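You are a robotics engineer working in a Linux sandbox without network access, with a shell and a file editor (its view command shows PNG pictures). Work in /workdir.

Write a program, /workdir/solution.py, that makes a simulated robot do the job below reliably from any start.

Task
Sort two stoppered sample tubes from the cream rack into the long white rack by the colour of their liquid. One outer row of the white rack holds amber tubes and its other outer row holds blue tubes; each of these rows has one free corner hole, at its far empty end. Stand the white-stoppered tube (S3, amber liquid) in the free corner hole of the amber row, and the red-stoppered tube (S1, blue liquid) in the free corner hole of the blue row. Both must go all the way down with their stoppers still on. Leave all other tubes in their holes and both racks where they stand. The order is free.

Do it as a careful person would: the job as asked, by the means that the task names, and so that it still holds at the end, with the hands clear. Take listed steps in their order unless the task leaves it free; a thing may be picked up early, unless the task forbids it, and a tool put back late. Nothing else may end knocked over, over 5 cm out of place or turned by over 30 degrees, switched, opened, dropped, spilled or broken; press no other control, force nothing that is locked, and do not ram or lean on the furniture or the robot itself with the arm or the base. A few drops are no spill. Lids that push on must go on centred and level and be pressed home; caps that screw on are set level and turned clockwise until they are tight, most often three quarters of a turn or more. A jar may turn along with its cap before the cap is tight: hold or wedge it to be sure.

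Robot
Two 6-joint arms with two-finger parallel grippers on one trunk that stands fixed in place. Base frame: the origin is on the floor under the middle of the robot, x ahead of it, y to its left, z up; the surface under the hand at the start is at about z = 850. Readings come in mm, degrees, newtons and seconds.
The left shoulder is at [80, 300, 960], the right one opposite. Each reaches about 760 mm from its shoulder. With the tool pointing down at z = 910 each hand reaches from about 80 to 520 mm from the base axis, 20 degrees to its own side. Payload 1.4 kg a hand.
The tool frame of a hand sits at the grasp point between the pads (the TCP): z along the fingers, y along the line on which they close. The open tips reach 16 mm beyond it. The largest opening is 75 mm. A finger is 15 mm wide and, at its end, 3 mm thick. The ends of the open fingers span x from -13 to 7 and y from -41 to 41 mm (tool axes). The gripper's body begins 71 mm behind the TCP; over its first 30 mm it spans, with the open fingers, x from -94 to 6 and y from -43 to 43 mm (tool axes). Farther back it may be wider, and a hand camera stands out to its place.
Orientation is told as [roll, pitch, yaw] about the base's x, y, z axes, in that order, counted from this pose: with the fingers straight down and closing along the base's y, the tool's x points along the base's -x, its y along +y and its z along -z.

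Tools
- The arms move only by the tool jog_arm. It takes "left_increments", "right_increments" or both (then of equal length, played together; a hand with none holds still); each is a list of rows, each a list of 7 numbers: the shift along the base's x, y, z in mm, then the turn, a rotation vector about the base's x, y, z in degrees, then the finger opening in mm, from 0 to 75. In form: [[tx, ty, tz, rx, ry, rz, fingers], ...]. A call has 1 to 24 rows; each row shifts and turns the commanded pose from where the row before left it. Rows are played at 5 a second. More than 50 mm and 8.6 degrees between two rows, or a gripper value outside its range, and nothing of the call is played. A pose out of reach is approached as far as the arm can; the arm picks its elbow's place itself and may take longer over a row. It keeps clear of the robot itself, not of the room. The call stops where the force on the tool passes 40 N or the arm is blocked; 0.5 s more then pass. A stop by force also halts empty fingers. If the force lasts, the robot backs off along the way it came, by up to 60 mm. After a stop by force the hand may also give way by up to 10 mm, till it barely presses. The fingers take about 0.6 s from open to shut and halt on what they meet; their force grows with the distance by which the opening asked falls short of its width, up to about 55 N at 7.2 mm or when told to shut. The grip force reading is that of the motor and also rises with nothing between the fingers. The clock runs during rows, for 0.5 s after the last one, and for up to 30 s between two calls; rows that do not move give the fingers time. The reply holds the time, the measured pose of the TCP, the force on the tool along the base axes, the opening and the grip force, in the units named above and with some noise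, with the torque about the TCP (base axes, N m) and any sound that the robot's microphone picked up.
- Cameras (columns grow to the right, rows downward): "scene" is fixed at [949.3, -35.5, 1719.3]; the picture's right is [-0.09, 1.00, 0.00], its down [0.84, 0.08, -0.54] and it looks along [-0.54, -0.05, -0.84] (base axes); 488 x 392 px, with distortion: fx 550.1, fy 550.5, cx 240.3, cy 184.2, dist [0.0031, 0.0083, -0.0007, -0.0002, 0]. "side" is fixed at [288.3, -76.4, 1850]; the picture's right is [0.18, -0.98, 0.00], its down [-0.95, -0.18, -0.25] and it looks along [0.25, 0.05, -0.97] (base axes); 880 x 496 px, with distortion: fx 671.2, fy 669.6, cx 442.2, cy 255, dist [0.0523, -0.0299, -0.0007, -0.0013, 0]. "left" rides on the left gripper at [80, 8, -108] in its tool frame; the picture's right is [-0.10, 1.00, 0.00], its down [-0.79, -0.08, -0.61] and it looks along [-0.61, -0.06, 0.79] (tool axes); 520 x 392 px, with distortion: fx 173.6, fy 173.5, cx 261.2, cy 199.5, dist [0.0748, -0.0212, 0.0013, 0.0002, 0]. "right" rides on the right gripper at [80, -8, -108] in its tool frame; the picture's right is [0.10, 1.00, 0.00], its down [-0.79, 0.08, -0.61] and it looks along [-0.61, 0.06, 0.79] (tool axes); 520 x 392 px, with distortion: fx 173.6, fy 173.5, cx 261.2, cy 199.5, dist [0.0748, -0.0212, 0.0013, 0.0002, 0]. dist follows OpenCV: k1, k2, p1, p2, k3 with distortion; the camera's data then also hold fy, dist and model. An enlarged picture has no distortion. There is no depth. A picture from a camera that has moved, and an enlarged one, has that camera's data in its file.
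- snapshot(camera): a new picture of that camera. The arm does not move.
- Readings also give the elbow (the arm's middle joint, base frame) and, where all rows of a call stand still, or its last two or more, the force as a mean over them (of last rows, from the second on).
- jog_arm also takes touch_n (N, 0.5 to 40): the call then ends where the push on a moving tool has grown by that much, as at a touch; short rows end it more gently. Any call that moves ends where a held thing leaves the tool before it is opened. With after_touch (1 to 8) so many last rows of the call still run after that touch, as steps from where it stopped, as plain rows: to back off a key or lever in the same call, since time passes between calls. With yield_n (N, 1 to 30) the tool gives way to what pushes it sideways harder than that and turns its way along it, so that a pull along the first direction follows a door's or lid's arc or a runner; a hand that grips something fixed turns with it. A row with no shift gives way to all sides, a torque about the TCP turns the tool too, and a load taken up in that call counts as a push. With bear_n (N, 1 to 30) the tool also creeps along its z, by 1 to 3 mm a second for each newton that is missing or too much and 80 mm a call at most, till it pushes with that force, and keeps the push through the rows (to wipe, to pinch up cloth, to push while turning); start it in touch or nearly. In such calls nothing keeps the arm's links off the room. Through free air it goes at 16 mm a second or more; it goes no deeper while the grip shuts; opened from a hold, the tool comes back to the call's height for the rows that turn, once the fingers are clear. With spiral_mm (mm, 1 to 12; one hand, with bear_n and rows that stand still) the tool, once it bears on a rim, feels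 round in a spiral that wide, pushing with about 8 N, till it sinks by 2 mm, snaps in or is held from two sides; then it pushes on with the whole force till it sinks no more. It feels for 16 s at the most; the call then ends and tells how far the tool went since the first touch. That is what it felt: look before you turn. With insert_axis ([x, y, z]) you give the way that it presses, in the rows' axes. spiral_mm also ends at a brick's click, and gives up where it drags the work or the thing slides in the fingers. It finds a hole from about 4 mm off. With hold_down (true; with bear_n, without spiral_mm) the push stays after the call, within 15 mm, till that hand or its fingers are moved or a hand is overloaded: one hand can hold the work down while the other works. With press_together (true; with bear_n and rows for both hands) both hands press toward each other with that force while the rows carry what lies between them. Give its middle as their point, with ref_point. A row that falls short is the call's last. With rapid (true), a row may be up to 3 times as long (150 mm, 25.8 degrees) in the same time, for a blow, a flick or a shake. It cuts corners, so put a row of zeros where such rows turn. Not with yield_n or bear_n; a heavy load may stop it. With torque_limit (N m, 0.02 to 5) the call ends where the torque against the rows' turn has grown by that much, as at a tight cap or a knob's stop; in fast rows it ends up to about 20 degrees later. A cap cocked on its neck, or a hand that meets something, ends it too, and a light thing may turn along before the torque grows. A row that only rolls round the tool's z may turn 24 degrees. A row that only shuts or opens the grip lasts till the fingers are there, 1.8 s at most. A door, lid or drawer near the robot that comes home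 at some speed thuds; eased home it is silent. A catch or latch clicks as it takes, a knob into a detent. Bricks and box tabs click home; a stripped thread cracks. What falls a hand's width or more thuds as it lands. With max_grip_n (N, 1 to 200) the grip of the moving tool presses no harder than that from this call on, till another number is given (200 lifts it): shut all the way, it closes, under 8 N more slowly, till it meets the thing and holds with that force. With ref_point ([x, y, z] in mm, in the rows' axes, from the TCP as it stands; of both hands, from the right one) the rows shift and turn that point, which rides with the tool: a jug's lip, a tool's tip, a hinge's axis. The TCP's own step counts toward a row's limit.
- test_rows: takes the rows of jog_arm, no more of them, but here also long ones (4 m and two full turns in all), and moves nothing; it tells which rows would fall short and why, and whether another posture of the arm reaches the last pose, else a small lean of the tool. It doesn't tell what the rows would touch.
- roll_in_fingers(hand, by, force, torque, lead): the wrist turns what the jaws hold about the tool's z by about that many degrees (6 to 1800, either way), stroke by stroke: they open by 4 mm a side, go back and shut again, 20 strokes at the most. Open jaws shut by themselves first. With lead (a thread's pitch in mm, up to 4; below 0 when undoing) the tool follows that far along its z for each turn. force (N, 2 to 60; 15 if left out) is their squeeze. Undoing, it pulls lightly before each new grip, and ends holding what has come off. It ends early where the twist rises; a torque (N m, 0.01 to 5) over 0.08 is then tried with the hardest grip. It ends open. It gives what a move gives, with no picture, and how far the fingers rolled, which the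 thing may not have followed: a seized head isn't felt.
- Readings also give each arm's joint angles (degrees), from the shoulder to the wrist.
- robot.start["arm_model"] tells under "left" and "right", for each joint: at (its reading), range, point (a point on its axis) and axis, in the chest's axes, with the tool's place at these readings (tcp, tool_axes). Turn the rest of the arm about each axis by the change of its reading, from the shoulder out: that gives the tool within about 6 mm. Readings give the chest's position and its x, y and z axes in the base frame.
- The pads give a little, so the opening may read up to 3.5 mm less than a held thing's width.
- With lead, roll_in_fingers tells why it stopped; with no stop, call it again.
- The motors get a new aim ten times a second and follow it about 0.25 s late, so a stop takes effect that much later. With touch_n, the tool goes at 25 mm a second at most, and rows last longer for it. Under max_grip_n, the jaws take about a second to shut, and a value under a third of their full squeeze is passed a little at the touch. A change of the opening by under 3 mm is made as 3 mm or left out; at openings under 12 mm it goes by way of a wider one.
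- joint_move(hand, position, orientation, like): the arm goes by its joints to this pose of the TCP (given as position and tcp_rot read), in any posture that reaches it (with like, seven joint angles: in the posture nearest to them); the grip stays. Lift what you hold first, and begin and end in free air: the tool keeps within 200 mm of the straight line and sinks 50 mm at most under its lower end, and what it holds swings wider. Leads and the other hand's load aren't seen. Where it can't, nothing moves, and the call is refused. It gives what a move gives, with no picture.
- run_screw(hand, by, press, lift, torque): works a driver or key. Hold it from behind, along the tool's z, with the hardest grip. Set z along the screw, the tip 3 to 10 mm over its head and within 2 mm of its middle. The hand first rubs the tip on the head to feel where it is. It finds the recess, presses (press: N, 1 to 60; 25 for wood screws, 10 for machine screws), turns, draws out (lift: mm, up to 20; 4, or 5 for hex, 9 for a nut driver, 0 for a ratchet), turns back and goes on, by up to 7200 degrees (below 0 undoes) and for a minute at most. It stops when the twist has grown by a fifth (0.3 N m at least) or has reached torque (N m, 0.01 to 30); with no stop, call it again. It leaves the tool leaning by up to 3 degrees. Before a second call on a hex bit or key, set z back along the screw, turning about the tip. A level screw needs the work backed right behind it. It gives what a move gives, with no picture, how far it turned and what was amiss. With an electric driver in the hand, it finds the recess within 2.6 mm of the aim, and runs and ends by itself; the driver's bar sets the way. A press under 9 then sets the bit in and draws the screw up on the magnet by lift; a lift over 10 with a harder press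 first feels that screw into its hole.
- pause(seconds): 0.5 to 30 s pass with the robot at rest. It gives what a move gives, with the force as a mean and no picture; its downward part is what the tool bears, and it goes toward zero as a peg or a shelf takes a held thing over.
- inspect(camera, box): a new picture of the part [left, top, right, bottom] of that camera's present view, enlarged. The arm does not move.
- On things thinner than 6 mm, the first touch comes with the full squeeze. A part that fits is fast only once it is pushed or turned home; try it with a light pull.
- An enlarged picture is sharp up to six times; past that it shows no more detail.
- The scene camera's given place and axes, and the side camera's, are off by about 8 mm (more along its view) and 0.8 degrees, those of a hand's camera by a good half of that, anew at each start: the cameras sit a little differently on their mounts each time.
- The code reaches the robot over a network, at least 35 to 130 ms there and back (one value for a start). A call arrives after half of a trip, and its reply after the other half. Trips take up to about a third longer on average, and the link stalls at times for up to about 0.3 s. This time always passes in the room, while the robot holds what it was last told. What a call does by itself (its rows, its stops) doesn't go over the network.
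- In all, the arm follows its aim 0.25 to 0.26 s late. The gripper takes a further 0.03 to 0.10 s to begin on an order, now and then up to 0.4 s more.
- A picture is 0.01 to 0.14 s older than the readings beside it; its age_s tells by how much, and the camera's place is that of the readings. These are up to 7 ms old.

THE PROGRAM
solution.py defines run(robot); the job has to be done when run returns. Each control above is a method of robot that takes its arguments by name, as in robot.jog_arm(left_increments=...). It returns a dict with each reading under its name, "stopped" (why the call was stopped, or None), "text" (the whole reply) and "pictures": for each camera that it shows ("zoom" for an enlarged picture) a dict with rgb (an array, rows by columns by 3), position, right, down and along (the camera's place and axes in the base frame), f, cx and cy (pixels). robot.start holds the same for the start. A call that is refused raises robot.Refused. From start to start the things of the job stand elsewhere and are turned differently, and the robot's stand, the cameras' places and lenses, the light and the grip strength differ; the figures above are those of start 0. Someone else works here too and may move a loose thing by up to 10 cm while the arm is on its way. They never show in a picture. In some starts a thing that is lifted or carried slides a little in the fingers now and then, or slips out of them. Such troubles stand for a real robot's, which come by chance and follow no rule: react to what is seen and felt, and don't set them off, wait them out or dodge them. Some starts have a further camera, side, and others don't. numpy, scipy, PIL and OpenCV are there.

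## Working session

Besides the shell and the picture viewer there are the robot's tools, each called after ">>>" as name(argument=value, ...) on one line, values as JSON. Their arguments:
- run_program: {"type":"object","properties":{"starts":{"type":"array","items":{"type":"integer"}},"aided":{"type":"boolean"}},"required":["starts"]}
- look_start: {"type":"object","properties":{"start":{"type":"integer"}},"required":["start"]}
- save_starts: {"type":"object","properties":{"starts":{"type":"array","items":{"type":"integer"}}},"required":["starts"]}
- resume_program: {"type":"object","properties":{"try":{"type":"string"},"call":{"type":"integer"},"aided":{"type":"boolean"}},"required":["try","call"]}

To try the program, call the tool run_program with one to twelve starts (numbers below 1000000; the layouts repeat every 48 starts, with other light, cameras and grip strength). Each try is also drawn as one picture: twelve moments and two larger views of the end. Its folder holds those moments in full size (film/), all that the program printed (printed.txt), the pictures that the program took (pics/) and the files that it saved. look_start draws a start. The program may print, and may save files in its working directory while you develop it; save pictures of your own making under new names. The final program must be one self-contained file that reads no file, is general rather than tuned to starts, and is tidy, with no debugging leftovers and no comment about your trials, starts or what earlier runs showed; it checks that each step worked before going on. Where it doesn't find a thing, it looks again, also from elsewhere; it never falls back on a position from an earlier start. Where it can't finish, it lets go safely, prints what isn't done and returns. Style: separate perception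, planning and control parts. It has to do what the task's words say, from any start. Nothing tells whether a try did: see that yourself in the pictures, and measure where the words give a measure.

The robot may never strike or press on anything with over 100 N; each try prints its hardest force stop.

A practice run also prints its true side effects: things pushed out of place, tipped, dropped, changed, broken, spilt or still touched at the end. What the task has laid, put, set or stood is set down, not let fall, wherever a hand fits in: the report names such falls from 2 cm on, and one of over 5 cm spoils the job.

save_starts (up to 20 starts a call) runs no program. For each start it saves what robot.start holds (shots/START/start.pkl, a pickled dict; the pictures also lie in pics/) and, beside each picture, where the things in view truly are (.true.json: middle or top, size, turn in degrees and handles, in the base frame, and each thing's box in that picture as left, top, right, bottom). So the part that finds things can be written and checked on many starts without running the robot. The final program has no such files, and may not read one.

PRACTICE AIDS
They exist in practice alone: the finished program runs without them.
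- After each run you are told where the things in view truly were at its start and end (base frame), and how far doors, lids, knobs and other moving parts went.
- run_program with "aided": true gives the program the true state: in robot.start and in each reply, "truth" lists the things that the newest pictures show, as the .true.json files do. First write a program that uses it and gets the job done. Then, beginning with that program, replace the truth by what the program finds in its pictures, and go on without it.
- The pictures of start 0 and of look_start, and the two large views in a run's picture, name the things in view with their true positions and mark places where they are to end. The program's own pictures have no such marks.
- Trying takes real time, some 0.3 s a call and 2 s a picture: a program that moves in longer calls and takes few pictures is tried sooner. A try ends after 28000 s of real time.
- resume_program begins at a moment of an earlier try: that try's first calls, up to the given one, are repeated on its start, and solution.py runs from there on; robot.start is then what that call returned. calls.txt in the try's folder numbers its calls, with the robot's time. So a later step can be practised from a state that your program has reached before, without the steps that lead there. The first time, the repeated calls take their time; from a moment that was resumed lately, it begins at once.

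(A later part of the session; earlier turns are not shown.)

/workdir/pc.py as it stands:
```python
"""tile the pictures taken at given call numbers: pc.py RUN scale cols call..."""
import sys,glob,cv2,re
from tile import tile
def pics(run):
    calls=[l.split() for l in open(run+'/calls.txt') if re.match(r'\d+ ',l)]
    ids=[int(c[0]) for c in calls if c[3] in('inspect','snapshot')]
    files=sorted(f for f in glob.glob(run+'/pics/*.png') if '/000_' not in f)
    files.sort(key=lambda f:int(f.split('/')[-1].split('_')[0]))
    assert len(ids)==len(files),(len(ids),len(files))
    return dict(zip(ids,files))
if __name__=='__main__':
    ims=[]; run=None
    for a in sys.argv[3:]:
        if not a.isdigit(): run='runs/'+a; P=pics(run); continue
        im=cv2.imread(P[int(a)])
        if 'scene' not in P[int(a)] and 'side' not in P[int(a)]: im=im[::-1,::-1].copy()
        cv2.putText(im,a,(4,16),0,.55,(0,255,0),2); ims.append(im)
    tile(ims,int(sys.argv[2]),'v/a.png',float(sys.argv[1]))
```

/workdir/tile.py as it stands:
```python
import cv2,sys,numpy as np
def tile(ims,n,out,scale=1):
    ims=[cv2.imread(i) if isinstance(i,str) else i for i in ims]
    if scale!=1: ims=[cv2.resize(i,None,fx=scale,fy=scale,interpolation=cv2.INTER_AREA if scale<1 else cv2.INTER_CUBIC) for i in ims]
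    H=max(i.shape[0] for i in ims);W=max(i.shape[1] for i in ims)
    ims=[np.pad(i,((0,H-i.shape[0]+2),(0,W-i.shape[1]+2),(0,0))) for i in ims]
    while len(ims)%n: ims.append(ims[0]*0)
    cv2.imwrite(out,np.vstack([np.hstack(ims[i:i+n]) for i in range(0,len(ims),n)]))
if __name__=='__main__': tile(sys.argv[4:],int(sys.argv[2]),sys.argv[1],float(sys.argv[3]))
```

```bash
cd /workdir; cat src/c_perception.py; cat dbg.py; cat m.sh
```

```text
# ----------------------------------------------------------------------------- perception

GOOD_FIT, FAIR_FIT = 0.6, 0.45      # least scores of a rack that is searched for, and of one that is followed


def ramp(value, low, high):
    return np.clip((value - low) / (high - low), 0, 1)


def sample(image, pixels):
    """Values of an image at any array of (u, v) places; zero outside it."""
    flat = np.asarray(pixels, np.float32).reshape(-1, 2)
    padded = np.zeros((-(-max(len(flat), 1) // 1024) * 1024, 2), np.float32)
    padded[:len(flat)] = np.clip(flat, -1e4, 1e4)
    values = cv2.remap(image, padded.reshape(-1, 1024, 2), None, cv2.INTER_LINEAR)
    return values.reshape((-1,) + image.shape[2:])[:len(flat)].reshape(pixels.shape[:-1] + image.shape[2:])


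def log_gradients(rgb, blur):
    image = np.log(cv2.GaussianBlur(rgb.astype(np.float32), (0, 0), blur) + 25)
    return [cv2.Sobel(image, cv2.CV_32F, dx, 1 - dx) * (blur / 8) for dx in (1, 0)]


def orientation_field(gx, gy):
    """Edge direction as (cos 2a, sin 2a), of length near one on any clear edge, dark or light."""
    xx, yy, xy = (gx * gx).sum(-1), (gy * gy).sum(-1), (gx * gy).sum(-1)
    return np.dstack([xx - yy, 2 * xy]) / (xx + yy + 0.018 ** 2)[..., None]


class View:
    """One picture without distortion, with the pose that its camera is said to have."""

    def __init__(self, picture):
        self.rgb = np.ascontiguousarray(picture["rgb"])
        self.size = np.array(self.rgb.shape[1::-1])
        self.f = float(picture["f"])
        self.centre = np.array([picture["cx"], picture["cy"]], float)
        self.pose = frame(np.c_[picture["right"], picture["down"], picture["along"]], picture["position"])
        if "dist" in picture:
            matrix = np.array([[self.f, 0, self.centre[0]], [0, picture["fy"], self.centre[1]], [0, 0, 1]])
            wanted = matrix.copy()
            wanted[1, 1] = self.f
            self.rgb = cv2.undistort(self.rgb, matrix, np.array(picture["dist"], float), None, wanted)
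        self.gx, self.gy = log_gradients(self.rgb, 0.9)
        self.field = orientation_field(self.gx, self.gy)
        red, green, blue = np.moveaxis(np.log(cv2.GaussianBlur(self.rgb.astype(np.float32), (0, 0), 0.7) + 12), -1, 0)
        self.colours = np.dstack([
            ramp(blue - np.maximum(red, green), 0.15, 0.45),
            ramp(red - green, 0.22, 0.38) * ramp(green - blue, 0.12, 0.3),
            ramp(red - green, 0.5, 0.8) * ramp(green - blue, 0.4, 0.2)])

    def pixels(self, points):
        """Where points, given in the camera's frame, lie in the picture."""
        return self.centre + self.f * points[..., :2] / np.maximum(points[..., 2:], 1e-3)

    def inside(self, pixels, margin=3):
        return ((pixels >= margin) & (pixels <= self.size - 1 - margin)).all(-1)

    def outline(self, pose, edges):
        """Pixels and unit normals of edge samples of a thing with this pose in the camera's frame."""
        points = apply(pose, edges[:, :3])
        pixels = self.pixels(points)
        along = unit(self.pixels(points + 0.1 * edges[:, 3:] @ pose[:3, :3].T) - pixels)
        return pixels, along[:, ::-1] * (-1, 1)

    def nearest_edges(self, pixels, normals, reach):
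        """For each pixel, how far along its normal the best edge lies, and that edge's clearness (0 to 1)."""
        steps = np.linspace(-reach - 0.7, reach + 0.7, 2 * int(np.ceil(reach * 1.4)) + 3)
        places = pixels[:, None] + steps[:, None] * normals[:, None]
        gx, gy = sample(self.gx, places), sample(self.gy, places)
        nx, ny = normals[:, None, :1], normals[:, None, 1:]
        across = np.linalg.norm(gx * nx + gy * ny, axis=-1)
        along = np.linalg.norm(gx * ny - gy * nx, axis=-1)
        middle = across[:, 1:-1]
        peak = (middle >= across[:, :-2]) & (middle > across[:, 2:]) & (middle > 2 * along[:, 1:-1])
        clearness = peak * middle ** 2 / (middle ** 2 + 0.015 ** 2)
        best = (clearness * np.exp(-1.2 * (steps[1:-1] / reach) ** 2)).argmax(1)
        rows = np.arange(len(pixels))
        a, b, c = (across[rows, best + i] for i in range(3))
        fraction = np.clip(0.5 * (a - c) / np.minimum(a - 2 * b + c, -1e-9), -0.5, 0.5)
        return steps[best + 1] + fraction * (steps[1] - steps[0]), clearness[rows, best] * self.inside(pixels)


def doubled(normals):
    return np.stack([normals[..., 0] ** 2 - normals[..., 1] ** 2, 2 * normals[..., 0] * normals[..., 1]], -1)


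class RackFit:
    """Fits a rack to one picture. Its poses take rack points into the camera's frame."""

    def __init__(self, view, rack, pose, covered=None):
        self.view, self.rack = view, rack
        eye = inverse(pose)[:3, 3]
        pixels = view.pixels(apply(pose, rack.edges[:, :3]))
        margin = -0.15 * view.size[0]
        shown = ~rack.hidden(rack.edges[:, :3], eye) & view.inside(pixels, margin)
        if covered is not None:
            shown &= ~covered(rack.edges[:, :3], eye)
        self.edges, self.is_rim = rack.edges[shown], rack.is_rim[shown]
        facing = rack.marks[:, :3] + 5.5 * unit((eye - rack.marks[:, :3]) * (1, 1, 0))
        self.marks = np.c_[facing, rack.marks[:, 3:]][~rack.hidden(facing, eye, by_tubes=False)]
        self.middle = self.edges[:, :3].mean(0) if len(self.edges) else np.zeros(3)
        self.scale = view.f / max(apply(pose, self.middle)[2], 50)      # pixels per mm

    def colour_score(self, colours, pixels):
        """How well the colours at the marks' pixels (last but one axis) agree with the marks."""
        weights = self.marks[:, 4]
        values = sample(colours, pixels)[..., np.arange(len(weights)), self.marks[:, 3].astype(int)]
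        return values @ weights / max((weights > 0).sum(), 1)

    def score(self, pose):
        """Share of the edges that are found where this pose puts them, and the colours' agreement."""
        pixels, normals = self.view.outline(pose, self.edges)
        inside = self.view.inside(pixels)
        agreement = (sample(self.view.field, pixels) * doubled(normals)).sum(1) * inside
        edges = agreement.sum() / max(inside.sum(), 0.6 * len(inside), 60)
        return edges + 0.25 * self.colour_score(self.view.colours, self.view.pixels(apply(pose, self.marks[:, :3])))

    def refine(self, pose, reaches, spread=(15.0, 0.06), every=1):
        """Pulls the model's edges onto the picture's; spread (mm, rad) is how far the pose may be off."""
        view, edges = self.view, self.edges[::every]
        trust = np.where(self.is_rim[::every], 1.0, 0.5)
        prior = np.diag(np.repeat(1 / np.square(spread), 3))
        moved = np.zeros(6)
        for reach in reaches:
            reach = max(reach * self.scale, 1.5)
            pixels, normals = view.outline(pose, edges)
            gaps, clearness = view.nearest_edges(pixels, normals, reach)
            points, centre = apply(pose, edges[:, :3]), apply(pose, self.middle)
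            depth = np.maximum(points[:, 2:], 1.0)
            slope = np.c_[normals, -(normals * points[:, :2] / depth).sum(1)] * view.f / depth
            jacobian = np.c_[slope, np.cross(points - centre, slope)]
            step = np.zeros(6)
            for width in (reach / 1.5, reach / 3, reach / 4):
                weights = trust * clearness / (1 + ((gaps - jacobian @ step) / width) ** 2) / (3 * reach) ** 2 * 4
                information = jacobian.T @ (jacobian * weights[:, None]) + prior
                step = np.linalg.solve(information, jacobian.T @ (weights * gaps) - prior @ moved)
            pose, moved = nudge(step, centre) @ pose, moved + step
        return pose

    def guesses(self, pose, swing, count):
        """The likeliest poses if the camera is turned by up to swing and stands a little elsewhere."""
        view, edges = self.view, self.edges[::max(1, len(self.edges) // 260)]
        field = cv2.GaussianBlur(view.field, (0, 0), max(1.1 * self.scale, 0.8))
        colours = cv2.GaussianBlur(view.colours, (0, 0), max(2.0 * self.scale, 0.8))
        centre = apply(pose, self.middle)
        sight = unit(centre)
        side = unit(np.cross(sight, (0, 1, 0)))
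        axes = np.array([side, np.cross(sight, side), sight])
        half = int(np.ceil(swing * np.linalg.norm(centre) / 2.2))
        grid = np.stack(np.meshgrid(*[np.linspace(-swing, swing, 2 * half + 1)] * 2), -1)
        pans = Rotation.from_rotvec(grid.reshape(-1, 2) @ axes[:2]).as_matrix().astype(np.float32)
        variants = [np.zeros(4)]
        if swing > 0.04:
            variants += [np.array(v) for v in itertools.product((-.04, .04), (-.04, .04), (-.04, 0, .04), (-.03, .03))]
        found = []
        for variant in variants:
            start = nudge(np.r_[variant[3] * centre, variant[:3] @ axes], centre) @ pose
            wanted = doubled(view.outline(start, edges)[1]).astype(np.float32)
            points = apply(start, np.r_[edges[:, :3], self.marks[:, :3]]).astype(np.float32)
            pixels = view.pixels(points @ pans.transpose(0, 2, 1))
            scores = sample(field, pixels[:, :len(edges)]).reshape(len(pans), -1) @ wanted.ravel() / len(edges)
            scores = (scores + 0.15 * self.colour_score(colours, pixels[:, len(edges):])).reshape(grid.shape[:2])
            peaks = np.flatnonzero(scores == ndimage.maximum_filter(scores, 3))
            found += [(scores.flat[i], frame(pans[i].astype(float)) @ start)
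                      for i in peaks[np.argsort(-scores.flat[peaks])[:3]]]
        return [pose for _, pose in sorted(found, key=lambda entry: -entry[0])[:count]]


def fit_rack(view, rack, pose, swing, covered=None):
    """The rack's pose in the camera's frame, near the given one, and the score of that fit."""
    fit = RackFit(view, rack, pose, covered)
    if len(fit.edges) < 60:
        return pose, 0.0
    starts = fit.guesses(pose, swing, 10 if swing > 0.04 else 3) if swing else [pose]
    every = max(1, len(fit.edges) // 500)
    best = max((fit.refine(start, (3, 3, 2, 2, 1.2), every=every) for start in starts), key=fit.score)
    fit = RackFit(view, rack, best, covered)
    while swing:
        shifts = [(0, side * rack.pitch[1], 0) for side in (-1, 1)] + [(side * rack.pitch[0], 0, 0) for side in (-1, 1)]
        rival = max((fit.refine(best @ frame(None, shift), (2, 1.2), every=every) for shift in shifts), key=fit.score)
        if fit.score(rival) < fit.score(best) + 0.005:
            break
        best = rival
    fit = RackFit(view, rack, best, covered)
    best = fit.refine(best, (2, 1.5, 1.0, 0.8, 0.6))
    return best, fit.score(best)


def standing(pose):
    """The nearest pose of a thing that stands level on the table."""
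    yaw = np.arctan2(pose[1, 0] - pose[0, 1], pose[0, 0] + pose[1, 1])
    return frame(turn(yaw * UP), (*pose[:2, 3], TABLE_Z))


def same_way_round(place, other):
    """A rack's place, with its two ends taken for each other if that agrees better with another place."""
    return place if place[:3, 0] @ other[:3, 0] > 0 else place @ frame(turn(np.pi * UP))


def scan_table(view, rack, count, area=((200, -520), (1000, 680)), cell=2.0):
    """Likely places of a rack anywhere on the table: matches its top plate in a view from above."""
    x, y = (np.arange(low, high, cell) for low, high in zip(*area))
    plane = np.stack(np.broadcast_arrays(x[None], y[:, None], TABLE_Z + rack.top), -1)
    pixels = view.pixels(apply(inverse(view.pose), plane))
    field = orientation_field(*log_gradients(sample(view.rgb, pixels), 0.6))
    field *= ndimage.binary_erosion(view.inside(pixels), iterations=2)[..., None]
    spectrum = fft.fft2(field[..., 0] + 1j * field[..., 1])
    edges = rack.edges[np.abs(rack.edges[:, 2] - rack.top) < 0.01]
    best, best_yaw = np.full(field.shape[:2], -1.0), np.zeros(field.shape[:2])
    for yaw in np.arange(0, np.pi, 1.6 * cell / rack.size[1]):
        spin = turn(yaw * UP)[:2, :2]
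        columns, rows = np.rint(edges[:, :2] @ spin.T / cell).astype(int).T
        template = np.zeros(field.shape[:2], np.complex64)
        np.add.at(template, (rows, columns), -((edges[:, 3:5] @ spin.T) @ (1, 1j)) ** 2)
        match = fft.ifft2(spectrum * np.conj(fft.fft2(template))).real / len(edges)
        best_yaw[match > best] = yaw
        best = np.maximum(best, match)
    peaks = np.argwhere(best == ndimage.maximum_filter(best, 25))
    peaks = peaks[np.argsort(-best[tuple(peaks.T)])[:count]]
    return [(best[row, column], frame(turn(best_yaw[row, column] * UP), (x[column], y[row], TABLE_Z)))
            for row, column in peaks]


def find_mount(view, mount, opening):
    """The camera's pose on the tool, from where the two dark fingertips show; None if they don't."""
    tips = np.array([[FINGER_EDGE, side * (opening / 2 + 1.8), FINGER_REACH] for side in (-1, 1)])
    grey = cv2.GaussianBlur(view.rgb.max(2), (0, 0), 1.0)
    dark = cv2.threshold(grey, 0, 1, cv2.THRESH_BINARY_INV + cv2.THRESH_OTSU)[1]
    labels = cv2.connectedComponents(dark)[1]
    found = []
    for tip in tips:
        face = tip - list(itertools.product((0, 8, 16), (-4, 0, 4), (20, 26, 32)))
        columns, rows = np.clip(view.pixels(apply(inverse(mount), face)), 0, view.size - 1).astype(int).T
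        votes = np.bincount(labels[rows, columns], minlength=2)[1:]
        if not votes.any():
            return None
        finger = np.argwhere(labels == votes.argmax() + 1)[:, ::-1]
        end, stem = view.pixels(apply(inverse(mount), [tip, tip - (0, 0, 10)]))
        height = finger @ unit(end - stem)
        found.append(finger[height > height.max() - 2.5].mean(0))

    def misses(origin):
        return (view.pixels(apply(inverse(frame(mount[:3, :3], origin)), tips)) - found).ravel()

    fit = optimize.least_squares(misses, mount[:3, 3])
    if np.abs(fit.fun).max() > 0.008 * view.f or np.linalg.norm(fit.x - mount[:3, 3]) > 16:
        return None
    return frame(mount[:3, :3], fit.x)


class TubeFit:
    """Fits a stoppered tube to several pictures.

    Each sight is a view with its camera's pose; all poses are in one frame. The spread tells how far the
    tube may be off along and about the axes of the pivot, a pose in that frame.
    """

    def __init__(self, sights, colour, pose, pivot, spread, hidden=None):
        self.colour, self.start, self.pivot, self.spread = colour, pose, pivot, np.asarray(spread, float)
        self.sights = []
        for view, camera in sights:
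            eye = apply(inverse(pose), camera[:3, 3])
            edges, marks = tube_edges(eye), liquid_marks(eye)
            if hidden is not None:
                edges, marks = (part[~hidden(apply(pose, part[:, :3]), camera[:3, 3])] for part in (edges, marks))
            self.sights.append((view, inverse(camera), edges, marks, view.f / np.linalg.norm(eye - 50 * UP)))

    def pose(self, step):
        return self.pivot @ nudge(step) @ inverse(self.pivot) @ self.start

    def scores(self, steps, sights, blur=0.0):
        """How well edges and colour agree with the sights after each of these steps (blur in mm)."""
        spins = Rotation.from_rotvec(steps[:, 3:]).as_matrix().astype(np.float32)
        local = inverse(self.pivot) @ self.start
        edge_sum, edge_count, colour_sum, colour_count = 0.0, 0.0, 0.0, 0.0
        for view, to_camera, edges, marks, scale in sights:
            field, colours = view.field, np.ascontiguousarray(view.colours[..., self.colour])
            if blur:
                field, colours = (cv2.GaussianBlur(image, (0, 0), blur * scale) for image in (field, colours))
                field *= np.sqrt(max(blur * scale, 1))
            points = apply(local, np.r_[edges[:, :3], marks[:, :3]]) @ spins.transpose(0, 2, 1) + steps[:, None, :3]
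            pixels = view.pixels(apply(to_camera @ self.pivot, points))
            inside = view.inside(pixels)
            wanted = doubled(view.outline(to_camera @ self.start, edges)[1])
            edge_sum += ((sample(field, pixels[:, :len(edges)]) * wanted).sum(-1) * inside[:, :len(edges)]).sum(1)
            colour_sum += sample(colours, pixels[:, len(edges):]) @ marks[:, 3]
            edge_count += inside[:, :len(edges)].sum(1).mean()
            colour_count += (inside[:, len(edges):] @ (marks[:, 3] > 0).astype(float)).mean()
        return edge_sum / max(edge_count, 30), colour_sum / max(colour_count, 15)

    def merit(self, steps, blur=0.0):
        edges, colour = self.scores(steps, self.sights, blur)
        return edges + 0.4 * colour - 0.004 * ((steps / self.spread) ** 2).sum(1)

    def refine(self, step, reaches):
        """Pulls the tube's edges onto those of the pictures."""
        prior = np.diag(1 / self.spread ** 2)
        for reach in reaches:
            pose, rows, gaps, trust = self.pose(step), [], [], []
            for view, to_camera, edges, _, scale in self.sights:
                pixels, normals = view.outline(to_camera @ pose, edges)
                gap, clearness = view.nearest_edges(pixels, normals, max(reach * scale, 1.0))
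                points = apply(to_camera @ pose, edges[:, :3])
                slope = np.c_[normals, -(normals * points[:, :2] / points[:, 2:]).sum(1)] * view.f / points[:, 2:]
                slope = slope @ (to_camera @ self.pivot)[:3, :3] / scale
                arms = apply(inverse(self.pivot) @ pose, edges[:, :3]) - step[:3]
                rows.append(np.c_[slope, np.cross(arms, slope)])
                gaps.append(gap / scale)
                trust.append(clearness / (0.3 ** 2 + (1.5 / scale) ** 2 + reach ** 2))
            jacobian, gaps, trust = np.vstack(rows), np.concatenate(gaps), np.concatenate(trust)
            change = np.zeros(6)
            for width in (reach, reach / 1.5, reach / 2):
                weights = trust / (1 + ((gaps - jacobian @ change) / width) ** 2)
                information = jacobian.T @ (jacobian * weights[:, None]) + prior
                change = np.linalg.solve(information, jacobian.T @ (weights * gaps) - prior @ step)
            step = step + change
        return step

    def best(self):
        """The tube's pose, the score of its edges in the worst sight, and that of its colour."""
        dice = np.random.default_rng(0)
        steps, spread = np.zeros((1, 6)), self.spread
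        for blur, kept in ((1.6, 30), (1.0, 20), (0.6, 12), (0.4, 6)):
            steps = np.r_[steps, steps[dice.integers(len(steps), size=900)] + dice.normal(size=(900, 6)) * spread]
            steps = steps[np.argsort(-self.merit(steps, blur))[:kept]]
            spread = np.minimum(self.spread, blur * np.repeat([0.9, 0.016], 3))
        steps = np.array([self.refine(step, (1.0, 0.7, 0.5, 0.4, 0.3)) for step in (np.zeros(6), *steps)])
        step = steps[None, self.merit(steps).argmax()]
        edges = min(self.scores(step, [sight])[0][0] for sight in self.sights)
        return self.pose(step[0]), edges, self.scores(step, self.sights)[1][0]


def hole_evidence(view, rack, pose, hole):
    """How much a hole seems to hold a tube, a stopper, and each colour (all about 0 to 1)."""
    foot = np.r_[hole, rack.seat]
    eye = inverse(pose)[:3, 3]
    tube = pose @ frame(None, foot)
    side = np.cross(UP, unit((eye - foot) * (1, 1, 0)))
    glass = [line_samples(x * side + 62 * UP, x * side + 98 * UP, 3.0) for x in (-5.7, 5.7)]
    glass += [ring_samples(0, 0, TUBE_LENGTH, 5.8, 20)]
    stopper = tube_edges(eye - foot)
    leans = [frame(turn((a, b, 0))) for a, b in itertools.product(np.linspace(-0.027, 0.027, 7), repeat=2)]
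    shapes = []
    for edges in (np.vstack(glass), stopper[stopper[:, 2] > 92]):
        outlines = (view.outline(tube @ lean, edges) for lean in leans)
        shapes.append(max((sample(view.field, pixels) * doubled(normals)).sum(1).mean() for pixels, normals in outlines))
    liquid = foot + [x * side + z * UP for x in (-3, 0, 3) for z in range(12, 52, 3)]
    liquid = liquid[~rack.hidden(liquid, eye, by_tubes=False)]
    head = foot + [x * side + z * UP for x in (-3, 0, 3) for z in (103, 106, 109)]
    blue, amber, _ = sample(view.colours, view.pixels(apply(pose, liquid))).sum(0) / max(len(liquid), 6)
    return *shapes, blue, amber, sample(view.colours, view.pixels(apply(pose, head)))[:, RED].mean()


def read_rack(sights, rack):
    """The holes that hold a tube, and of those the hole of each sample that is seen, by its liquid's colour.

    Each sight is a view and the rack's pose in it; a tube behind an empty hole misleads only one of them.
    """
    holes = [tuple(hole) for hole in rack.holes.reshape(-1, 2)]
    evidence = np.array([[hole_evidence(view, rack, pose, hole) for hole in holes] for view, pose in sights])
    glass, (_, stopper, blue, amber, red) = evidence[..., 0].min(0), evidence.mean(0).T
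    likeness = {BLUE: stopper + 0.5 * red + 0.3 * blue, AMBER: stopper - 0.5 * red + 0.3 * amber}
    samples = {colour: holes[scores.argmax()] for colour, scores in likeness.items()
               if scores.max() > 0.5 and (red[scores.argmax()] > 0.4) == (colour == BLUE)}
    return [hole for hole, score in zip(holes, glass) if score > 0.33 or hole in samples.values()], samples


class HoleCentre:
    """Where a hole's middle is felt to be, against where it is seen, from the places that a tube takes in it."""

    def __init__(self):
        self.grid = np.stack(np.meshgrid(*[np.arange(-2.5, 2.55, 0.1)] * 2, indexing="ij"), -1)
        self.belief = np.exp(-0.5 * (self.grid ** 2).sum(-1) / 0.6 ** 2)

    def note(self, place, nearest, farthest):
        """Takes in that the middle lies within this range of distances from a place."""
        distance = np.linalg.norm(self.grid - place, axis=-1)
        self.belief *= 0.05 + np.exp(-0.5 * ((distance - np.clip(distance, nearest, farthest)) / 0.3) ** 2)
        self.belief /= self.belief.max()

    def aim(self):
        return self.grid.reshape(-1, 2)[ndimage.gaussian_filter(self.belief, 4.0).argmax()]


def enlarge(robot, camera, lens, points, margin=8.0):
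    """An enlarged picture of points that are given in the camera's frame; lens is any whole view of that camera."""
    pixels = np.clip(lens.pixels(points), 0, lens.size)
    low, high = pixels.min(0) - margin, pixels.max(0) + margin
    half = lens.size / 2 * np.clip(((high - low) / lens.size).max(), 1 / 6, 1)
    middle = np.clip((low + high) / 2, half, lens.size - half)
    box = [*map(float, middle - half), *map(float, middle + half)]
    return View(robot.inspect(camera=camera, box=box)["pictures"]["zoom"])


def best_model(view, models, pose, swing):
    """Fits each model of a rack, either way round if there are several: the best score, its model and its pose."""
    ways = [pose @ frame(turn(half_turns * np.pi * UP)) for half_turns in range(len(models))]
    fits = [(rack, *fit_rack(view, rack, way, swing)) for rack, way in itertools.product(models, ways)]
    rack, pose, score = max(fits, key=lambda fit: fit[2])
    return score, rack, pose


def search_rack(robot, camera, whole, models):
    """Looks for a rack all over a camera's whole view: its score, the model that fits, and its pose in the camera."""
    best = (0.0, None, None)
    for _, guess in scan_table(whole, models[0], 3):
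        guess = inverse(whole.pose) @ guess
        view = enlarge(robot, camera, whole, apply(guess, models[0].corners))
        swing = min(12.0 / np.linalg.norm(guess[:3, 3]), 0.04)
        best = max(best, best_model(view, models, guess, swing), key=lambda entry: entry[0])
        if best[0] > GOOD_FIT:
            break
    return best


def find_rack(robot, cameras, models):
    """The place on the table of the rack that one of these models fits, by the fixed cameras; None if unseen."""
    best_score, best_place = 0.5, None
    for camera in cameras:
        whole = View(robot.snapshot(camera=camera)["pictures"][camera])
        score, _, pose = search_rack(robot, camera, whole, models)
        if score > best_score:
            best_score, best_place = score, standing(whole.pose @ pose)
        if score > GOOD_FIT:
            break
    return best_place


# ---- development logging
import pickle,time,traceback,functools
np.set_printoptions(precision=1,suppress=True,linewidth=200)
LOG=open('log.txt','w'); T0=time.time(); DATA=[]; CALLS=[0]; LAST={}
import re
def log(*a): print(f'[{CALLS[0]}]',re.sub(r' +',' ',' '.join(map(str,a))).replace('[ ','[').replace(' ]',']'),file=LOG,flush=True)
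def wrap(owner,name,after):
    old=getattr(owner,name) if isinstance(owner,type) else globals()[name]
    @functools.wraps(old)
    def new(*a,**k):
        r=old(*a,**k); after(r,*a,**k); return r
    setattr(owner,name,new) if isinstance(owner,type) else globals().__setitem__(name,new)
def announce(name):
    old=globals()[name]
    def new(*a,**k):
        log('>>',name); CUR['slot']=next((x for x in a if isinstance(x,Slot)),None); r=old(*a,**k); log('<<',name,r); return r
    globals()[name]=new
CUR={'slot':None}; BAD=[]
for n in ('pick','align','hover','lower','draw_out','place'): announce(n)
wrap(None,'fit_rack',lambda r,*a,**k:LAST.setdefault('s',[]).append(round(float(r[1]),2)))
def state(h):
    s=CUR['slot']; o=''
    if s:
        if h.held is None:
            T=h.tool(); e=apply(T,GRIP_POINT)-slot_point(h.places,s,s.rack.seat); o=f'grip pt {turn(-np.radians(h.chain.bearing(T[:3,3]))*UP)@e} pitch {np.degrees(np.arccos(-T[2,2])):.1f}'
        else:
            T=inverse(h.places[s.rack])@h.tool()@h.held; o=f'tip {T[:3,3]-np.r_[s.hole,s.rack.top]} lean {np.degrees(T[:2,2])}'
    return o+f' lead {difference(h.command,h.pose)[:3]} w {h.width} spare {h.chain.spare_reach(h.command):.0f}'
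wrap(Hand,'locate',lambda r,h,rack,wide=False:log(h.side[0],rack.name,LAST.pop('s',None),state(h),(f'place {h.places[rack][:3,3]} tilt {np.degrees(turn_vector(h.tilt))}' if wide else '')))
wrap(Hand,'track',lambda r,h,rack:log(h.side[0],LAST.pop('s',None),state(h)) if h.holding() else LAST.pop('s',None))
_fa=follow_axis
def follow_axis(h,slot,rise,aim=(0,0),gain=1.0,pace=CREEP_PACE,free_lead=None):
    _fa(h,slot,rise,aim,gain,pace,free_lead)
    if slot.rack.name=='white':
        _,o,l=misalignment(h,slot); tr=LAST.get('truth') or []; tr=tr['things'] if isinstance(tr,dict) else tr
        t=[x['centre'][:2] for x in tr if x['name']=='sample tube' and x['centre'][2]>940]
        log('M',f'{rise:.1f}','g' if gain else '-',f'z {h.tube_in(slot.rack)[2,3]-103:.1f}','off',o,'ln',np.degrees(l[:2]),'aim',np.array(aim),'ld',h.lead()-(0 if free_lead is None else free_lead),*[str(np.array(x,int)) for x in t[:1]])
wrap(TubeFit,'best',lambda r,f:log('  tube',round(r[1],2),round(r[2],2),'moved tip',apply(inverse(f.pivot)@r[0],0*UP)-apply(inverse(f.pivot)@f.start,0*UP),'top',apply(inverse(f.pivot)@r[0],100*UP)-apply(inverse(f.pivot)@f.start,100*UP)))
wrap(Hand,'calibrate',lambda r,h:log('mount',h.side,r,h.mount[:3,3]))
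wrap(Arm,'grip',lambda r,h,f:log('grip',f,h.width))
wrap(None,'search_rack',lambda r,robot,cam,whole,models:log('search',cam,models[0].name,LAST.pop('s',None),None if r[1] is None else ((whole.pose@r[2])[:3,3],np.degrees(turn_vector((whole.pose@r[2])[:3,:3])))))
wrap(None,'best_model',lambda r,*a:log('models',LAST.pop('s',None)))
wrap(None,'read_rack',lambda r,*a:log('contents',np.array(r[0]).tolist(),{k:np.array(v).tolist() for k,v in r[1].items()}))
wrap(Hand,'find_standing',lambda r,h,s,c:log('standing',None if r is None else r[:3,3]-np.r_[s.hole,s.rack.seat]))
_he=hole_evidence; EV=[]
def hole_evidence(*a):
    r=_he(*a); EV.append(r)
    if len(EV)==12: log('glass',[round(float(e[0]),2) for e in EV]); EV.clear()
    return r
wrap(None,'plan_transfer',lambda r,h,*a:log('plan',h.side,r and (round(r.cost),*r[2:])))
wrap(Trouble,'__init__',lambda r,s,*a:log('TROUBLE',*a,LAST.pop('s',None)))
class Proxy:
    def __init__(s,robot): s._r=robot; s.start=robot.start; s.Refused=robot.Refused
    def __getattr__(s,n):
        def call(**k):
            if len(BAD)>1: raise SystemError('blow-up?')
            CALLS[0]+=1; t=time.time(); r=getattr(s._r,n)(**k)
            LAST.update({h:r.get(h+'_wrist_force') for h in ('left','right')}); LAST['truth']=r.get('truth')
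            if n=='jog_arm' and time.time()-t>20+4*len(k.get('left_increments') or k.get('right_increments'))*.2: log('SLOW',time.time()-t); BAD.append(1)
            if r.get('stopped'): log('STOPPED',r['stopped'])
            for line in r['text'].splitlines():
                if any(w in line for w in ('sound','thud','click','heard','short')): log('TEXT',line[:200])
            return r
        return call
_run=run
def run(robot):
    try: _run(Proxy(robot))
    except Exception: log(traceback.format_exc()[-700:]); print(traceback.format_exc()[-120:])
    log('real',round(time.time()-T0))
#!/bin/bash
for r in "$@"; do echo == $r; grep -E "\] M |SLOW|TROUB|<< hover|<< lower|  tube|Error" runs/$r/log.txt | sed -e 's/\] M /] /' -e 's/\. / /g' -e 's/\.\]/]/g' -e 's/-0 /0 /g' -e 's/-0\]/0]/g' | cut -c1-120; done
```

```bash
cd /workdir; for s in 7 0 30 1 2 3 8 9; do echo == $s; grep -E "\] M |SLOW|>> place" runs/032_start$s/log.txt | awk '/SLOW/{exit} {print}' | tail -4 | sed -e 's/\] M /] /' -e 's/\. / /g' -e 's/\.\]/]/g' | cut -c1-100; done; cat dev.py | head -40; cat fr.py | head -30
```

```text
== 7
[119] -4.0 g z -21.1 off [0.1 -0.6] ln [0.2 0] aim [0 -0.1] ld [0.4 -0.4 0.9] [582 256]
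[121] -4.0 g z -26.2 off [0.1 -0.5] ln [0.2 0.2] aim [0 -0.2] ld [0.3 -0.5 2] [582 256]
[123] -4.0 g z -28.5 off [0 -0.8] ln [0.2 0.1] aim [0 -0.2] ld [0.1 -0.2 0.5] [582 257]
[125] -4.0 g z -33.3 off [0.3 -0.9] ln [0.2 0.2] aim [0 -0.2] ld [0.1 -0.4 1.2] [582 257]
== 0
[147] -0.3 g z -6.0 off [-0.3 0.3] ln [-0.1 0.2] aim [-0.1 -0.2] ld [1.5 -0.2 -15.2] [631 -37]
[149] -2.0 g z -7.6 off [-0.3 0.1] ln [-0.1 0.3] aim [-0.1 -0.2] ld [1.3 -0.4 -15.6] [631 -37]
[151] -4.0 g z -10.2 off [-0.8 0.3] ln [0.1 0.3] aim [-0.1 -0.1] ld [1.1 0 -16.6] [631 -37]
[153] -4.0 g z -14.1 off [-0.6 -0.2] ln [0 0.2] aim [-0.3 -0.1] ld [1 0.4 -17.2] [631 -37]
== 30
[233] -4.0 g z -26.8 off [-0.9 -0.3] ln [-0.2 -0.5] aim [-0.1 -0.2] ld [2.1 -2.2 -16] [646 -21]
[235] -4.0 g z -30.6 off [-1.2 -0.3] ln [-0.1 -0.1] aim [-0.1 -0.2] ld [1.5 -2.1 -16.1] [646 -21]
[237] -3.5 g z -31.9 off [-0.5 -1.1] ln [-0.2 -0.4] aim [-0.2 -0.3] ld [0.8 -1.7 -18.2] [647 -22]
[239] -3.0 g z -36.4 off [-0.9 -0.2] ln [-0.1 -0.3] aim [-0.3 -0.3] ld [1.5 -1.4 -16.9] [646 -21]
== 1
[468] -2.8 g z -44.6 off [0.7 0] ln [0.2 -0.6] aim [0.5 0.2] ld [1.5 1.5 -3.7] [768 -156]
[470] -2.6 - z -45.2 off [0.5 -0] ln [0.2 -0.3] aim [0.5 0.2] ld [1.3 1.2 -5.8] [768 -156]
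[472] -2.2 - z -46.3 off [0.4 -0.1] ln [0.1 0.1] aim [0.5 0.2] ld [1.3 1.3 -7] [768 -156]
[474] -1.7 g z -47.6 off [0.8 0.3] ln [0.2 -0.5] aim [0.5 0.2] ld [1.6 1.1 -7] [768 -155]
== 2
[257] -4.0 g z -13.8 off [-0 -0.4] ln [0.2 -0.7] aim [-0.3 -0.2] ld [1.9 1.5 -11.4] [646 -115]
[259] -4.0 - z -17.1 off [0.6 -0.2] ln [0.1 -0.7] aim [-0.3 -0.2] ld [0.6 1.5 -11.5] [647 -114]
[261] -4.0 g z -21.1 off [-0.6 -0.5] ln [0.1 -0.8] aim [-0.2 -0.2] ld [1.4 1.2 -11.6] [646 -115]
[263] -4.0 g z -28.3 off [-0.8 -0.7] ln [-0.1 -0] aim [-0.2 -0.2] ld [1.7 1.3 -8.4] [646 -115]
== 3
[227] -3.6 g z -33.3 off [-0.2 -0.9] ln [-0 -0.3] aim [-0.2 -0.3] ld [1.5 0.9 -12.5] [742 -157]
[229] -2.5 g z -33.9 off [-0.1 -1.2] ln [-0.1 -1.2] aim [-0.2 -0.3] ld [1.8 1.2 -13.3] [742 -157]
[231] -2.2 - z -36.0 off [-0.1 -1.2] ln [0 -0.8] aim [-0.2 -0.3] ld [1.9 1.1 -14] [742 -157]
[233] -0.3 g z -36.0 off [-0.1 -1.2] ln [0 -0.7] aim [-0.1 -0.4] ld [2.2 1 -13.9] [742 -157]
== 8
[220] -4.0 g z -13.0 off [0.2 -0.5] ln [-0.1 -0.3] aim [0 -0.1] ld [0.2 1.2 -1.2] [647 -205]
[222] -4.0 g z -17.9 off [0.5 -0.3] ln [-0.1 -0.3] aim [0 -0.2] ld [-0.2 1.1 -0.1] [647 -204]
[224] -4.0 g z -22.6 off [0.4 -0] ln [0 -0.2] aim [0 -0.2] ld [-0.3 1.5 0.5] [647 -204]
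[226] -4.0 g z -26.3 off [0.7 0.2] ln [0 0] aim [0 -0.2] ld [-0.5 0.9 -0.2] [647 -204]
== 9
[133] -2.8 g z -36.3 off [0.1 0.3] ln [0.2 0.2] aim [0 0.1] ld [0.5 -2.9 0.7] [527 6]
[135] -2.0 g z -37.7 off [0.3 0.2] ln [0.1 0] aim [0 0.1] ld [0.6 -2.5 0.5] [527 6]
[137] -2.0 g z -39.7 off [0.2 0.1] ln [0.1 0] aim [0 0.1] ld [0.5 -2.4 0.4] [527 6]
[139] -2.0 g z -39.7 off [0.3 0.1] ln [0.1 0] aim [0 0.1] ld [0.4 -2.8 -1.6] [527 6]
import glob,pickle,json,time,os
for _f in sorted(glob.glob('/workdir/src/[a-z]_*.py')): exec(compile(open(_f).read(),_f,'exec'))
from tile import tile
np.set_printoptions(precision=1,suppress=True,linewidth=170)
def draw(view,T,P,up=2,col=(0,0,255),im=None):
    if im is None: im=cv2.resize(view.rgb[:,:,::-1],None,fx=up,fy=up,interpolation=cv2.INTER_CUBIC)
    for u in (view.pixels(apply(T,P[:,:3]))+.5)*up-.5:
        if np.abs(u).max()<5000: cv2.circle(im,tuple((u*16).astype(int).tolist()),12,col,-1,cv2.LINE_AA,4)
    return im
def truth(s):
    for c in ('scene','side','left','right'):
        for t in json.load(open(f'/workdir/shots/{s%48}/pics/000_{c}.true.json'))['things']:
            if t['name']=='cream tube rack':
                p=np.array(t['centre']); p[2]=850; return {'cream':p,'white':p+[164.3,-240,0]}

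import pickle
def run(robot):
    a=Arm(robot,'right'); data={}
    a.go(frame(None,30*UP)@a.command, frame(tool_rotation(25,0),a.command[:3,3]+140*UP))
    a.go(frame(tool_rotation(70,0),a.chain.base+(470,0,TRAVEL_Z+10)))
    top=a.chain.within_reach(frame(tool_rotation(70,8),a.chain.base+(900,0,1110)),25)
    for name,n,dz,k in (('plain',3,.7,{}),('plain1',1,2.1,{}),('touch',3,.7,dict(touch_n=35)),('yield',3,.7,dict(yield_n=30)),('yield1',1,2.1,dict(yield_n=30)),('rapid',3,.7,dict(rapid=True)),('torque',3,.7,dict(torque_limit=4)),('yieldlow',3,.7,dict(yield_n=1))):
        a.go(top); out=data[name]=[]
        for i in range(24):
            r=robot.jog_arm(right_increments=[[0,0,-dz,0,0,0,75]]*n,**k)
            a.read(r); a.command=frame(None,-n*dz*UP)@a.command
            out.append([*(a.command[:3,3]-a.pose[:3,3]),a.chain.spare_reach(a.pose)-a.chain.spare_reach(a.command),*r['right_tcp_rot'],*r['right_wrist_force'],r['time_s']])
            if r['stopped']: print(name,r['stopped'])
        data['text',name]=r['text']
    pickle.dump(data,open('fr.pkl','wb'))
```

```bash
cd /workdir; ls runs/032_start8 runs/032_start8/film; tail -5 runs/032_start8/log.txt | cut -c1-200; tail -12 runs/032_start8/calls.txt | cut -c1-260; grep -A6 -E "^\[226\] M" runs/032_start8/log.txt | cut -c1-200
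```

```text
runs/032_start8:
calls.txt
film
film.png
log.txt
pics
printed.txt
solution.py

runs/032_start8/film:
00_0s.png
01_16s.png
02_34s.png
03_54s.png
04_70s.png
05_86s.png
06_98s.png
07_117s.png
08_140s.png
09_167s.png
10_196s.png
11_218s.png
 if len(BAD)>1: raise SystemError('blow-up?')
 ^^^^^^^^^^^^^^^^^^^^^^^^^^^^^
SystemError: blow-up?

[229] real 696
218 207.0 s inspect
219 208.9 s jog_arm
220 208.9 s inspect
221 210.8 s jog_arm
222 210.8 s inspect
223 212.7 s jog_arm
224 212.8 s inspect
225 214.6 s jog_arm
226 214.7 s inspect
227 216.5 s jog_arm
228 216.6 s inspect
229 218.2 s jog_arm
[226] M -4.0 g z -26.3 off [0.7 0.2] ln [0. 0.] aim [0. -0.2] ld [-0.5 0.9 -0.2] [647 -204]
[227] SLOW 61.69609212875366
[228] r [0.68] tip [2.7 0.3 -31.4] lean [0.1 -0.2] lead [0.2 0.5 -6.5] w 11.2 spare 117
[228] M -4.0 g z -31.4 off [2.7 0.3] ln [0.2 0.1] aim [0.1 -0.1] ld [-0.7 0.8 0.5] [647 -204]
[229] SLOW 28.316813230514526
[229] ~~~~~~~~^^^^^^^^^^^
 File "solution.py", line 1414, in new
```

```bash
cd /workdir; grep -B1 standing runs/032_start{12,13,6,10}/log.txt | grep -v '^--' | cut -c10-110 | head -40; grep -B4 -m1 "TROUBLE.*camera" runs/032_start12/log.txt | cut -c1-200;  grep -B4 -m1 "TROUBLE.*camera" runs/032_start1/log.txt | cut -c1-200; ls runs/032_start12/pics | head -5; cat t14.py | head -20; cat tile.py
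```

```text
start12/log.txt-[156]  tube 0.69 0.6 moved tip [-0.1 -0. 1.8] top [0.2 -0.9 1.8]
start12/log.txt:[156] standing [-0.1 -0. 1.8]
start12/log.txt-[387]  tube 0.6 0.0 moved tip [0. -0.2 1.4] top [0.1 -1.1 1.4]
start12/log.txt:[387] standing None
start12/log.txt-[392]  tube 0.58 0.0 moved tip [0.1 -0.2 1.1] top [0.3 -1. 1.1]
start12/log.txt:[392] standing None
start12/log.txt-[411]  tube 0.61 0.0 moved tip [0. -0.2 1.5] top [0.1 -1. 1.5]
start12/log.txt:[411] standing None
start12/log.txt-[416]  tube 0.59 0.0 moved tip [0.1 -0.2 1.3] top [0.3 -1.1 1.3]
start12/log.txt:[416] standing None
start12/log.txt-[435]  tube 0.61 0.0 moved tip [0. -0.2 1.5] top [0.1 -1.1 1.5]
start12/log.txt:[435] standing None
start12/log.txt-[440]  tube 0.59 0.0 moved tip [0.1 -0.2 1.3] top [0.3 -1.1 1.3]
start12/log.txt:[440] standing None
start12/log.txt-[459]  tube 0.62 0.0 moved tip [0. -0.2 1.3] top [0.2 -0.9 1.3]
start12/log.txt:[459] standing None
start12/log.txt-[464]  tube 0.58 0.0 moved tip [0.1 -0.2 1.3] top [0.3 -1. 1.3]
start12/log.txt:[464] standing None
start13/log.txt-[130]  tube 0.66 0.7 moved tip [0.2 0. 1.6] top [-0.2 -0.1 1.6]
start13/log.txt:[130] standing [0.2 0. 1.6]
start13/log.txt-[250]  tube 0.65 0.0 moved tip [-0.1 0.2 1.1] top [-0.7 0.9 1.1]
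start13/log.txt:[250] standing None
start13/log.txt-[255]  tube 0.58 0.0 moved tip [-0.2 0.2 1.2] top [-0.8 0.9 1.2]
start13/log.txt:[255] standing None
start13/log.txt-[274]  tube 0.63 0.0 moved tip [-0.2 0.2 1.1] top [-0.7 1. 1.1]
start13/log.txt:[274] standing None
start13/log.txt-[279]  tube 0.6 0.0 moved tip [-0.2 0.2 1.2] top [-0.8 0.9 1.2]
start13/log.txt:[279] standing None
start13/log.txt-[298]  tube 0.63 0.0 moved tip [-0.2 0.2 1.1] top [-0.7 1. 1.1]
start13/log.txt:[298] standing None
start13/log.txt-[303]  tube 0.56 0.0 moved tip [-0.2 0.2 1.2] top [-0.8 0.9 1.2]
start13/log.txt:[303] standing None
start13/log.txt-[322]  tube 0.63 0.0 moved tip [-0.2 0.2 1.1] top [-0.7 1. 1.1]
start13/log.txt:[322] standing None
start13/log.txt-[327]  tube 0.57 0.0 moved tip [-0.2 0.2 1.2] top [-0.8 0.9 1.2]
start13/log.txt:[327] standing None
start13/log.txt-[346]  tube 0.64 0.0 moved tip [-0.2 0.2 1.1] top [-0.7 0.9 1.1]
start13/log.txt:[346] standing None
start13/log.txt-[351]  tube 0.58 0.0 moved tip [-0.2 0.1 1.2] top [-0.8 0.9 1.2]
start13/log.txt:[351] standing None
[202]  tube 0.8 0.52 moved tip [1.9 0.4 0.4] top [1. 0.2 0.4]
[204]  tube 0.73 0.67 moved tip [-0.2 0.3 -0.] top [0. -0.1 -0.]
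[204] >> align
[206] r white [0.8] tip [-74.6 -16.3 62.8] lean [12.1 1.7] lead [1.5 1.8 -3.] w 11.3 spare 5 
[211] TROUBLE the right camera doesn't see the white rack where it should be [0.59, 0.3, 0.59]
[205] >> place
[206]  tube 0.81 0.49 moved tip [1.8 1.9 0.1] top [0.1 -0.1 0.1]
[208]  tube 0.73 0.52 moved tip [-0.4 0. 0.1] top [0.2 0.1 0.1]
[208] >> align
[212] TROUBLE the right camera doesn't see the white rack where it should be [0.26, 0.72, 0.25]
000_left.json
000_left.png
000_right.json
000_right.png
000_scene.json
from dev import *
from pc import pics
import collections,sys
def load(f):
    d=json.load(open(f[:-4]+'.json')); d['rgb']=cv2.imread(f)[:,:,::-1]; return View(d)
if __name__=='__main__':
  white=white_rack(); P=pics('runs/020_start2')
  for calls,place,tilt in (([39,44,46,48,50,52,56,60,64,70,76,82,88,138,140,322,327,329,394],(618.4,-3.3,857.2),(2.1,2.4,0)),([421,426,428,430,434,438,442,452,462,470,476,482,499],(606.9,-3.4,860.3),(2.1,4.2,0))):
    acc=collections.defaultdict(list)
    for c in calls:
        v=load(P[c]); cam=frame(turn(np.radians(tilt))@v.pose[:3,:3],v.pose[:3,3])
        pose,sc=fit_rack(v,white,inverse(cam)@frame(None,place),0.12)
        if sc<0.7: print(c,'bad',sc); continue
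        eye=inverse(pose)[:3,3]
        for i in range(4):
            for j in range(15):
                x,y=white.holes[i,j]; E=ring_samples(x,y,103,6.5,40); E=E[~white.hidden(E[:,:3],eye)]
                if len(E)<36: continue
                px,n=v.outline(pose,E)
                if not v.inside(px).all(): continue
import cv2,sys,numpy as np
def tile(ims,n,out,scale=1):
    ims=[cv2.imread(i) if isinstance(i,str) else i for i in ims]
    if scale!=1: ims=[cv2.resize(i,None,fx=scale,fy=scale,interpolation=cv2.INTER_AREA if scale<1 else cv2.INTER_CUBIC) for i in ims]
    H=max(i.shape[0] for i in ims);W=max(i.shape[1] for i in ims)
    ims=[np.pad(i,((0,H-i.shape[0]+2),(0,W-i.shape[1]+2),(0,0))) for i in ims]
    while len(ims)%n: ims.append(ims[0]*0)
    cv2.imwrite(out,np.vstack([np.hstack(ims[i:i+n]) for i in range(0,len(ims),n)]))
if __name__=='__main__': tile(sys.argv[4:],int(sys.argv[2]),sys.argv[1],float(sys.argv[3]))
```

```bash
cd /workdir; cat pc.py | head -20; python3 - <<'E'
from pc import pics
from tile import tile
P=pics('runs/032_start1'); print([(c,P[c][-16:]) for c in P if 203<c<213])
Q=pics('runs/032_start12'); print([(c,Q[c][-16:]) for c in Q if 203<c<213])
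tile([P[210],P[211],Q[209],Q[210]],2,'v/a.png',0.8)
E
```

```text
"""tile the pictures taken at given call numbers: pc.py RUN scale cols call..."""
import sys,glob,cv2,re
from tile import tile
def pics(run):
    calls=[l.split() for l in open(run+'/calls.txt') if re.match(r'\d+ ',l)]
    ids=[int(c[0]) for c in calls if c[3] in('inspect','snapshot')]
    files=sorted(f for f in glob.glob(run+'/pics/*.png') if '/000_' not in f)
    files.sort(key=lambda f:int(f.split('/')[-1].split('_')[0]))
    assert len(ids)==len(files),(len(ids),len(files))
    return dict(zip(ids,files))
if __name__=='__main__':
    ims=[]; run=None
    for a in sys.argv[3:]:
        if not a.isdigit(): run='runs/'+a; P=pics(run); continue
        im=cv2.imread(P[int(a)])
        if 'scene' not in P[int(a)] and 'side' not in P[int(a)]: im=im[::-1,::-1].copy()
        cv2.putText(im,a,(4,16),0,.55,(0,255,0),2); ims.append(im)
    tile(ims,int(sys.argv[2]),'v/a.png',float(sys.argv[1]))
[(204, 'ics/231_left.png'), (205, 'ics/232_zoom.png'), (206, 'ics/233_zoom.png'), (207, 'ics/234_zoom.png'), (208, 'ics/235_zoom.png'), (210, 'ics/238_zoom.png'), (211, 'cs/239_right.png'), (212, 'ics/240_zoom.png')]
[(204, 'ics/234_zoom.png'), (206, 'ics/236_zoom.png'), (209, 'ics/239_zoom.png'), (210, 'cs/240_right.png'), (211, 'ics/241_zoom.png')]
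```

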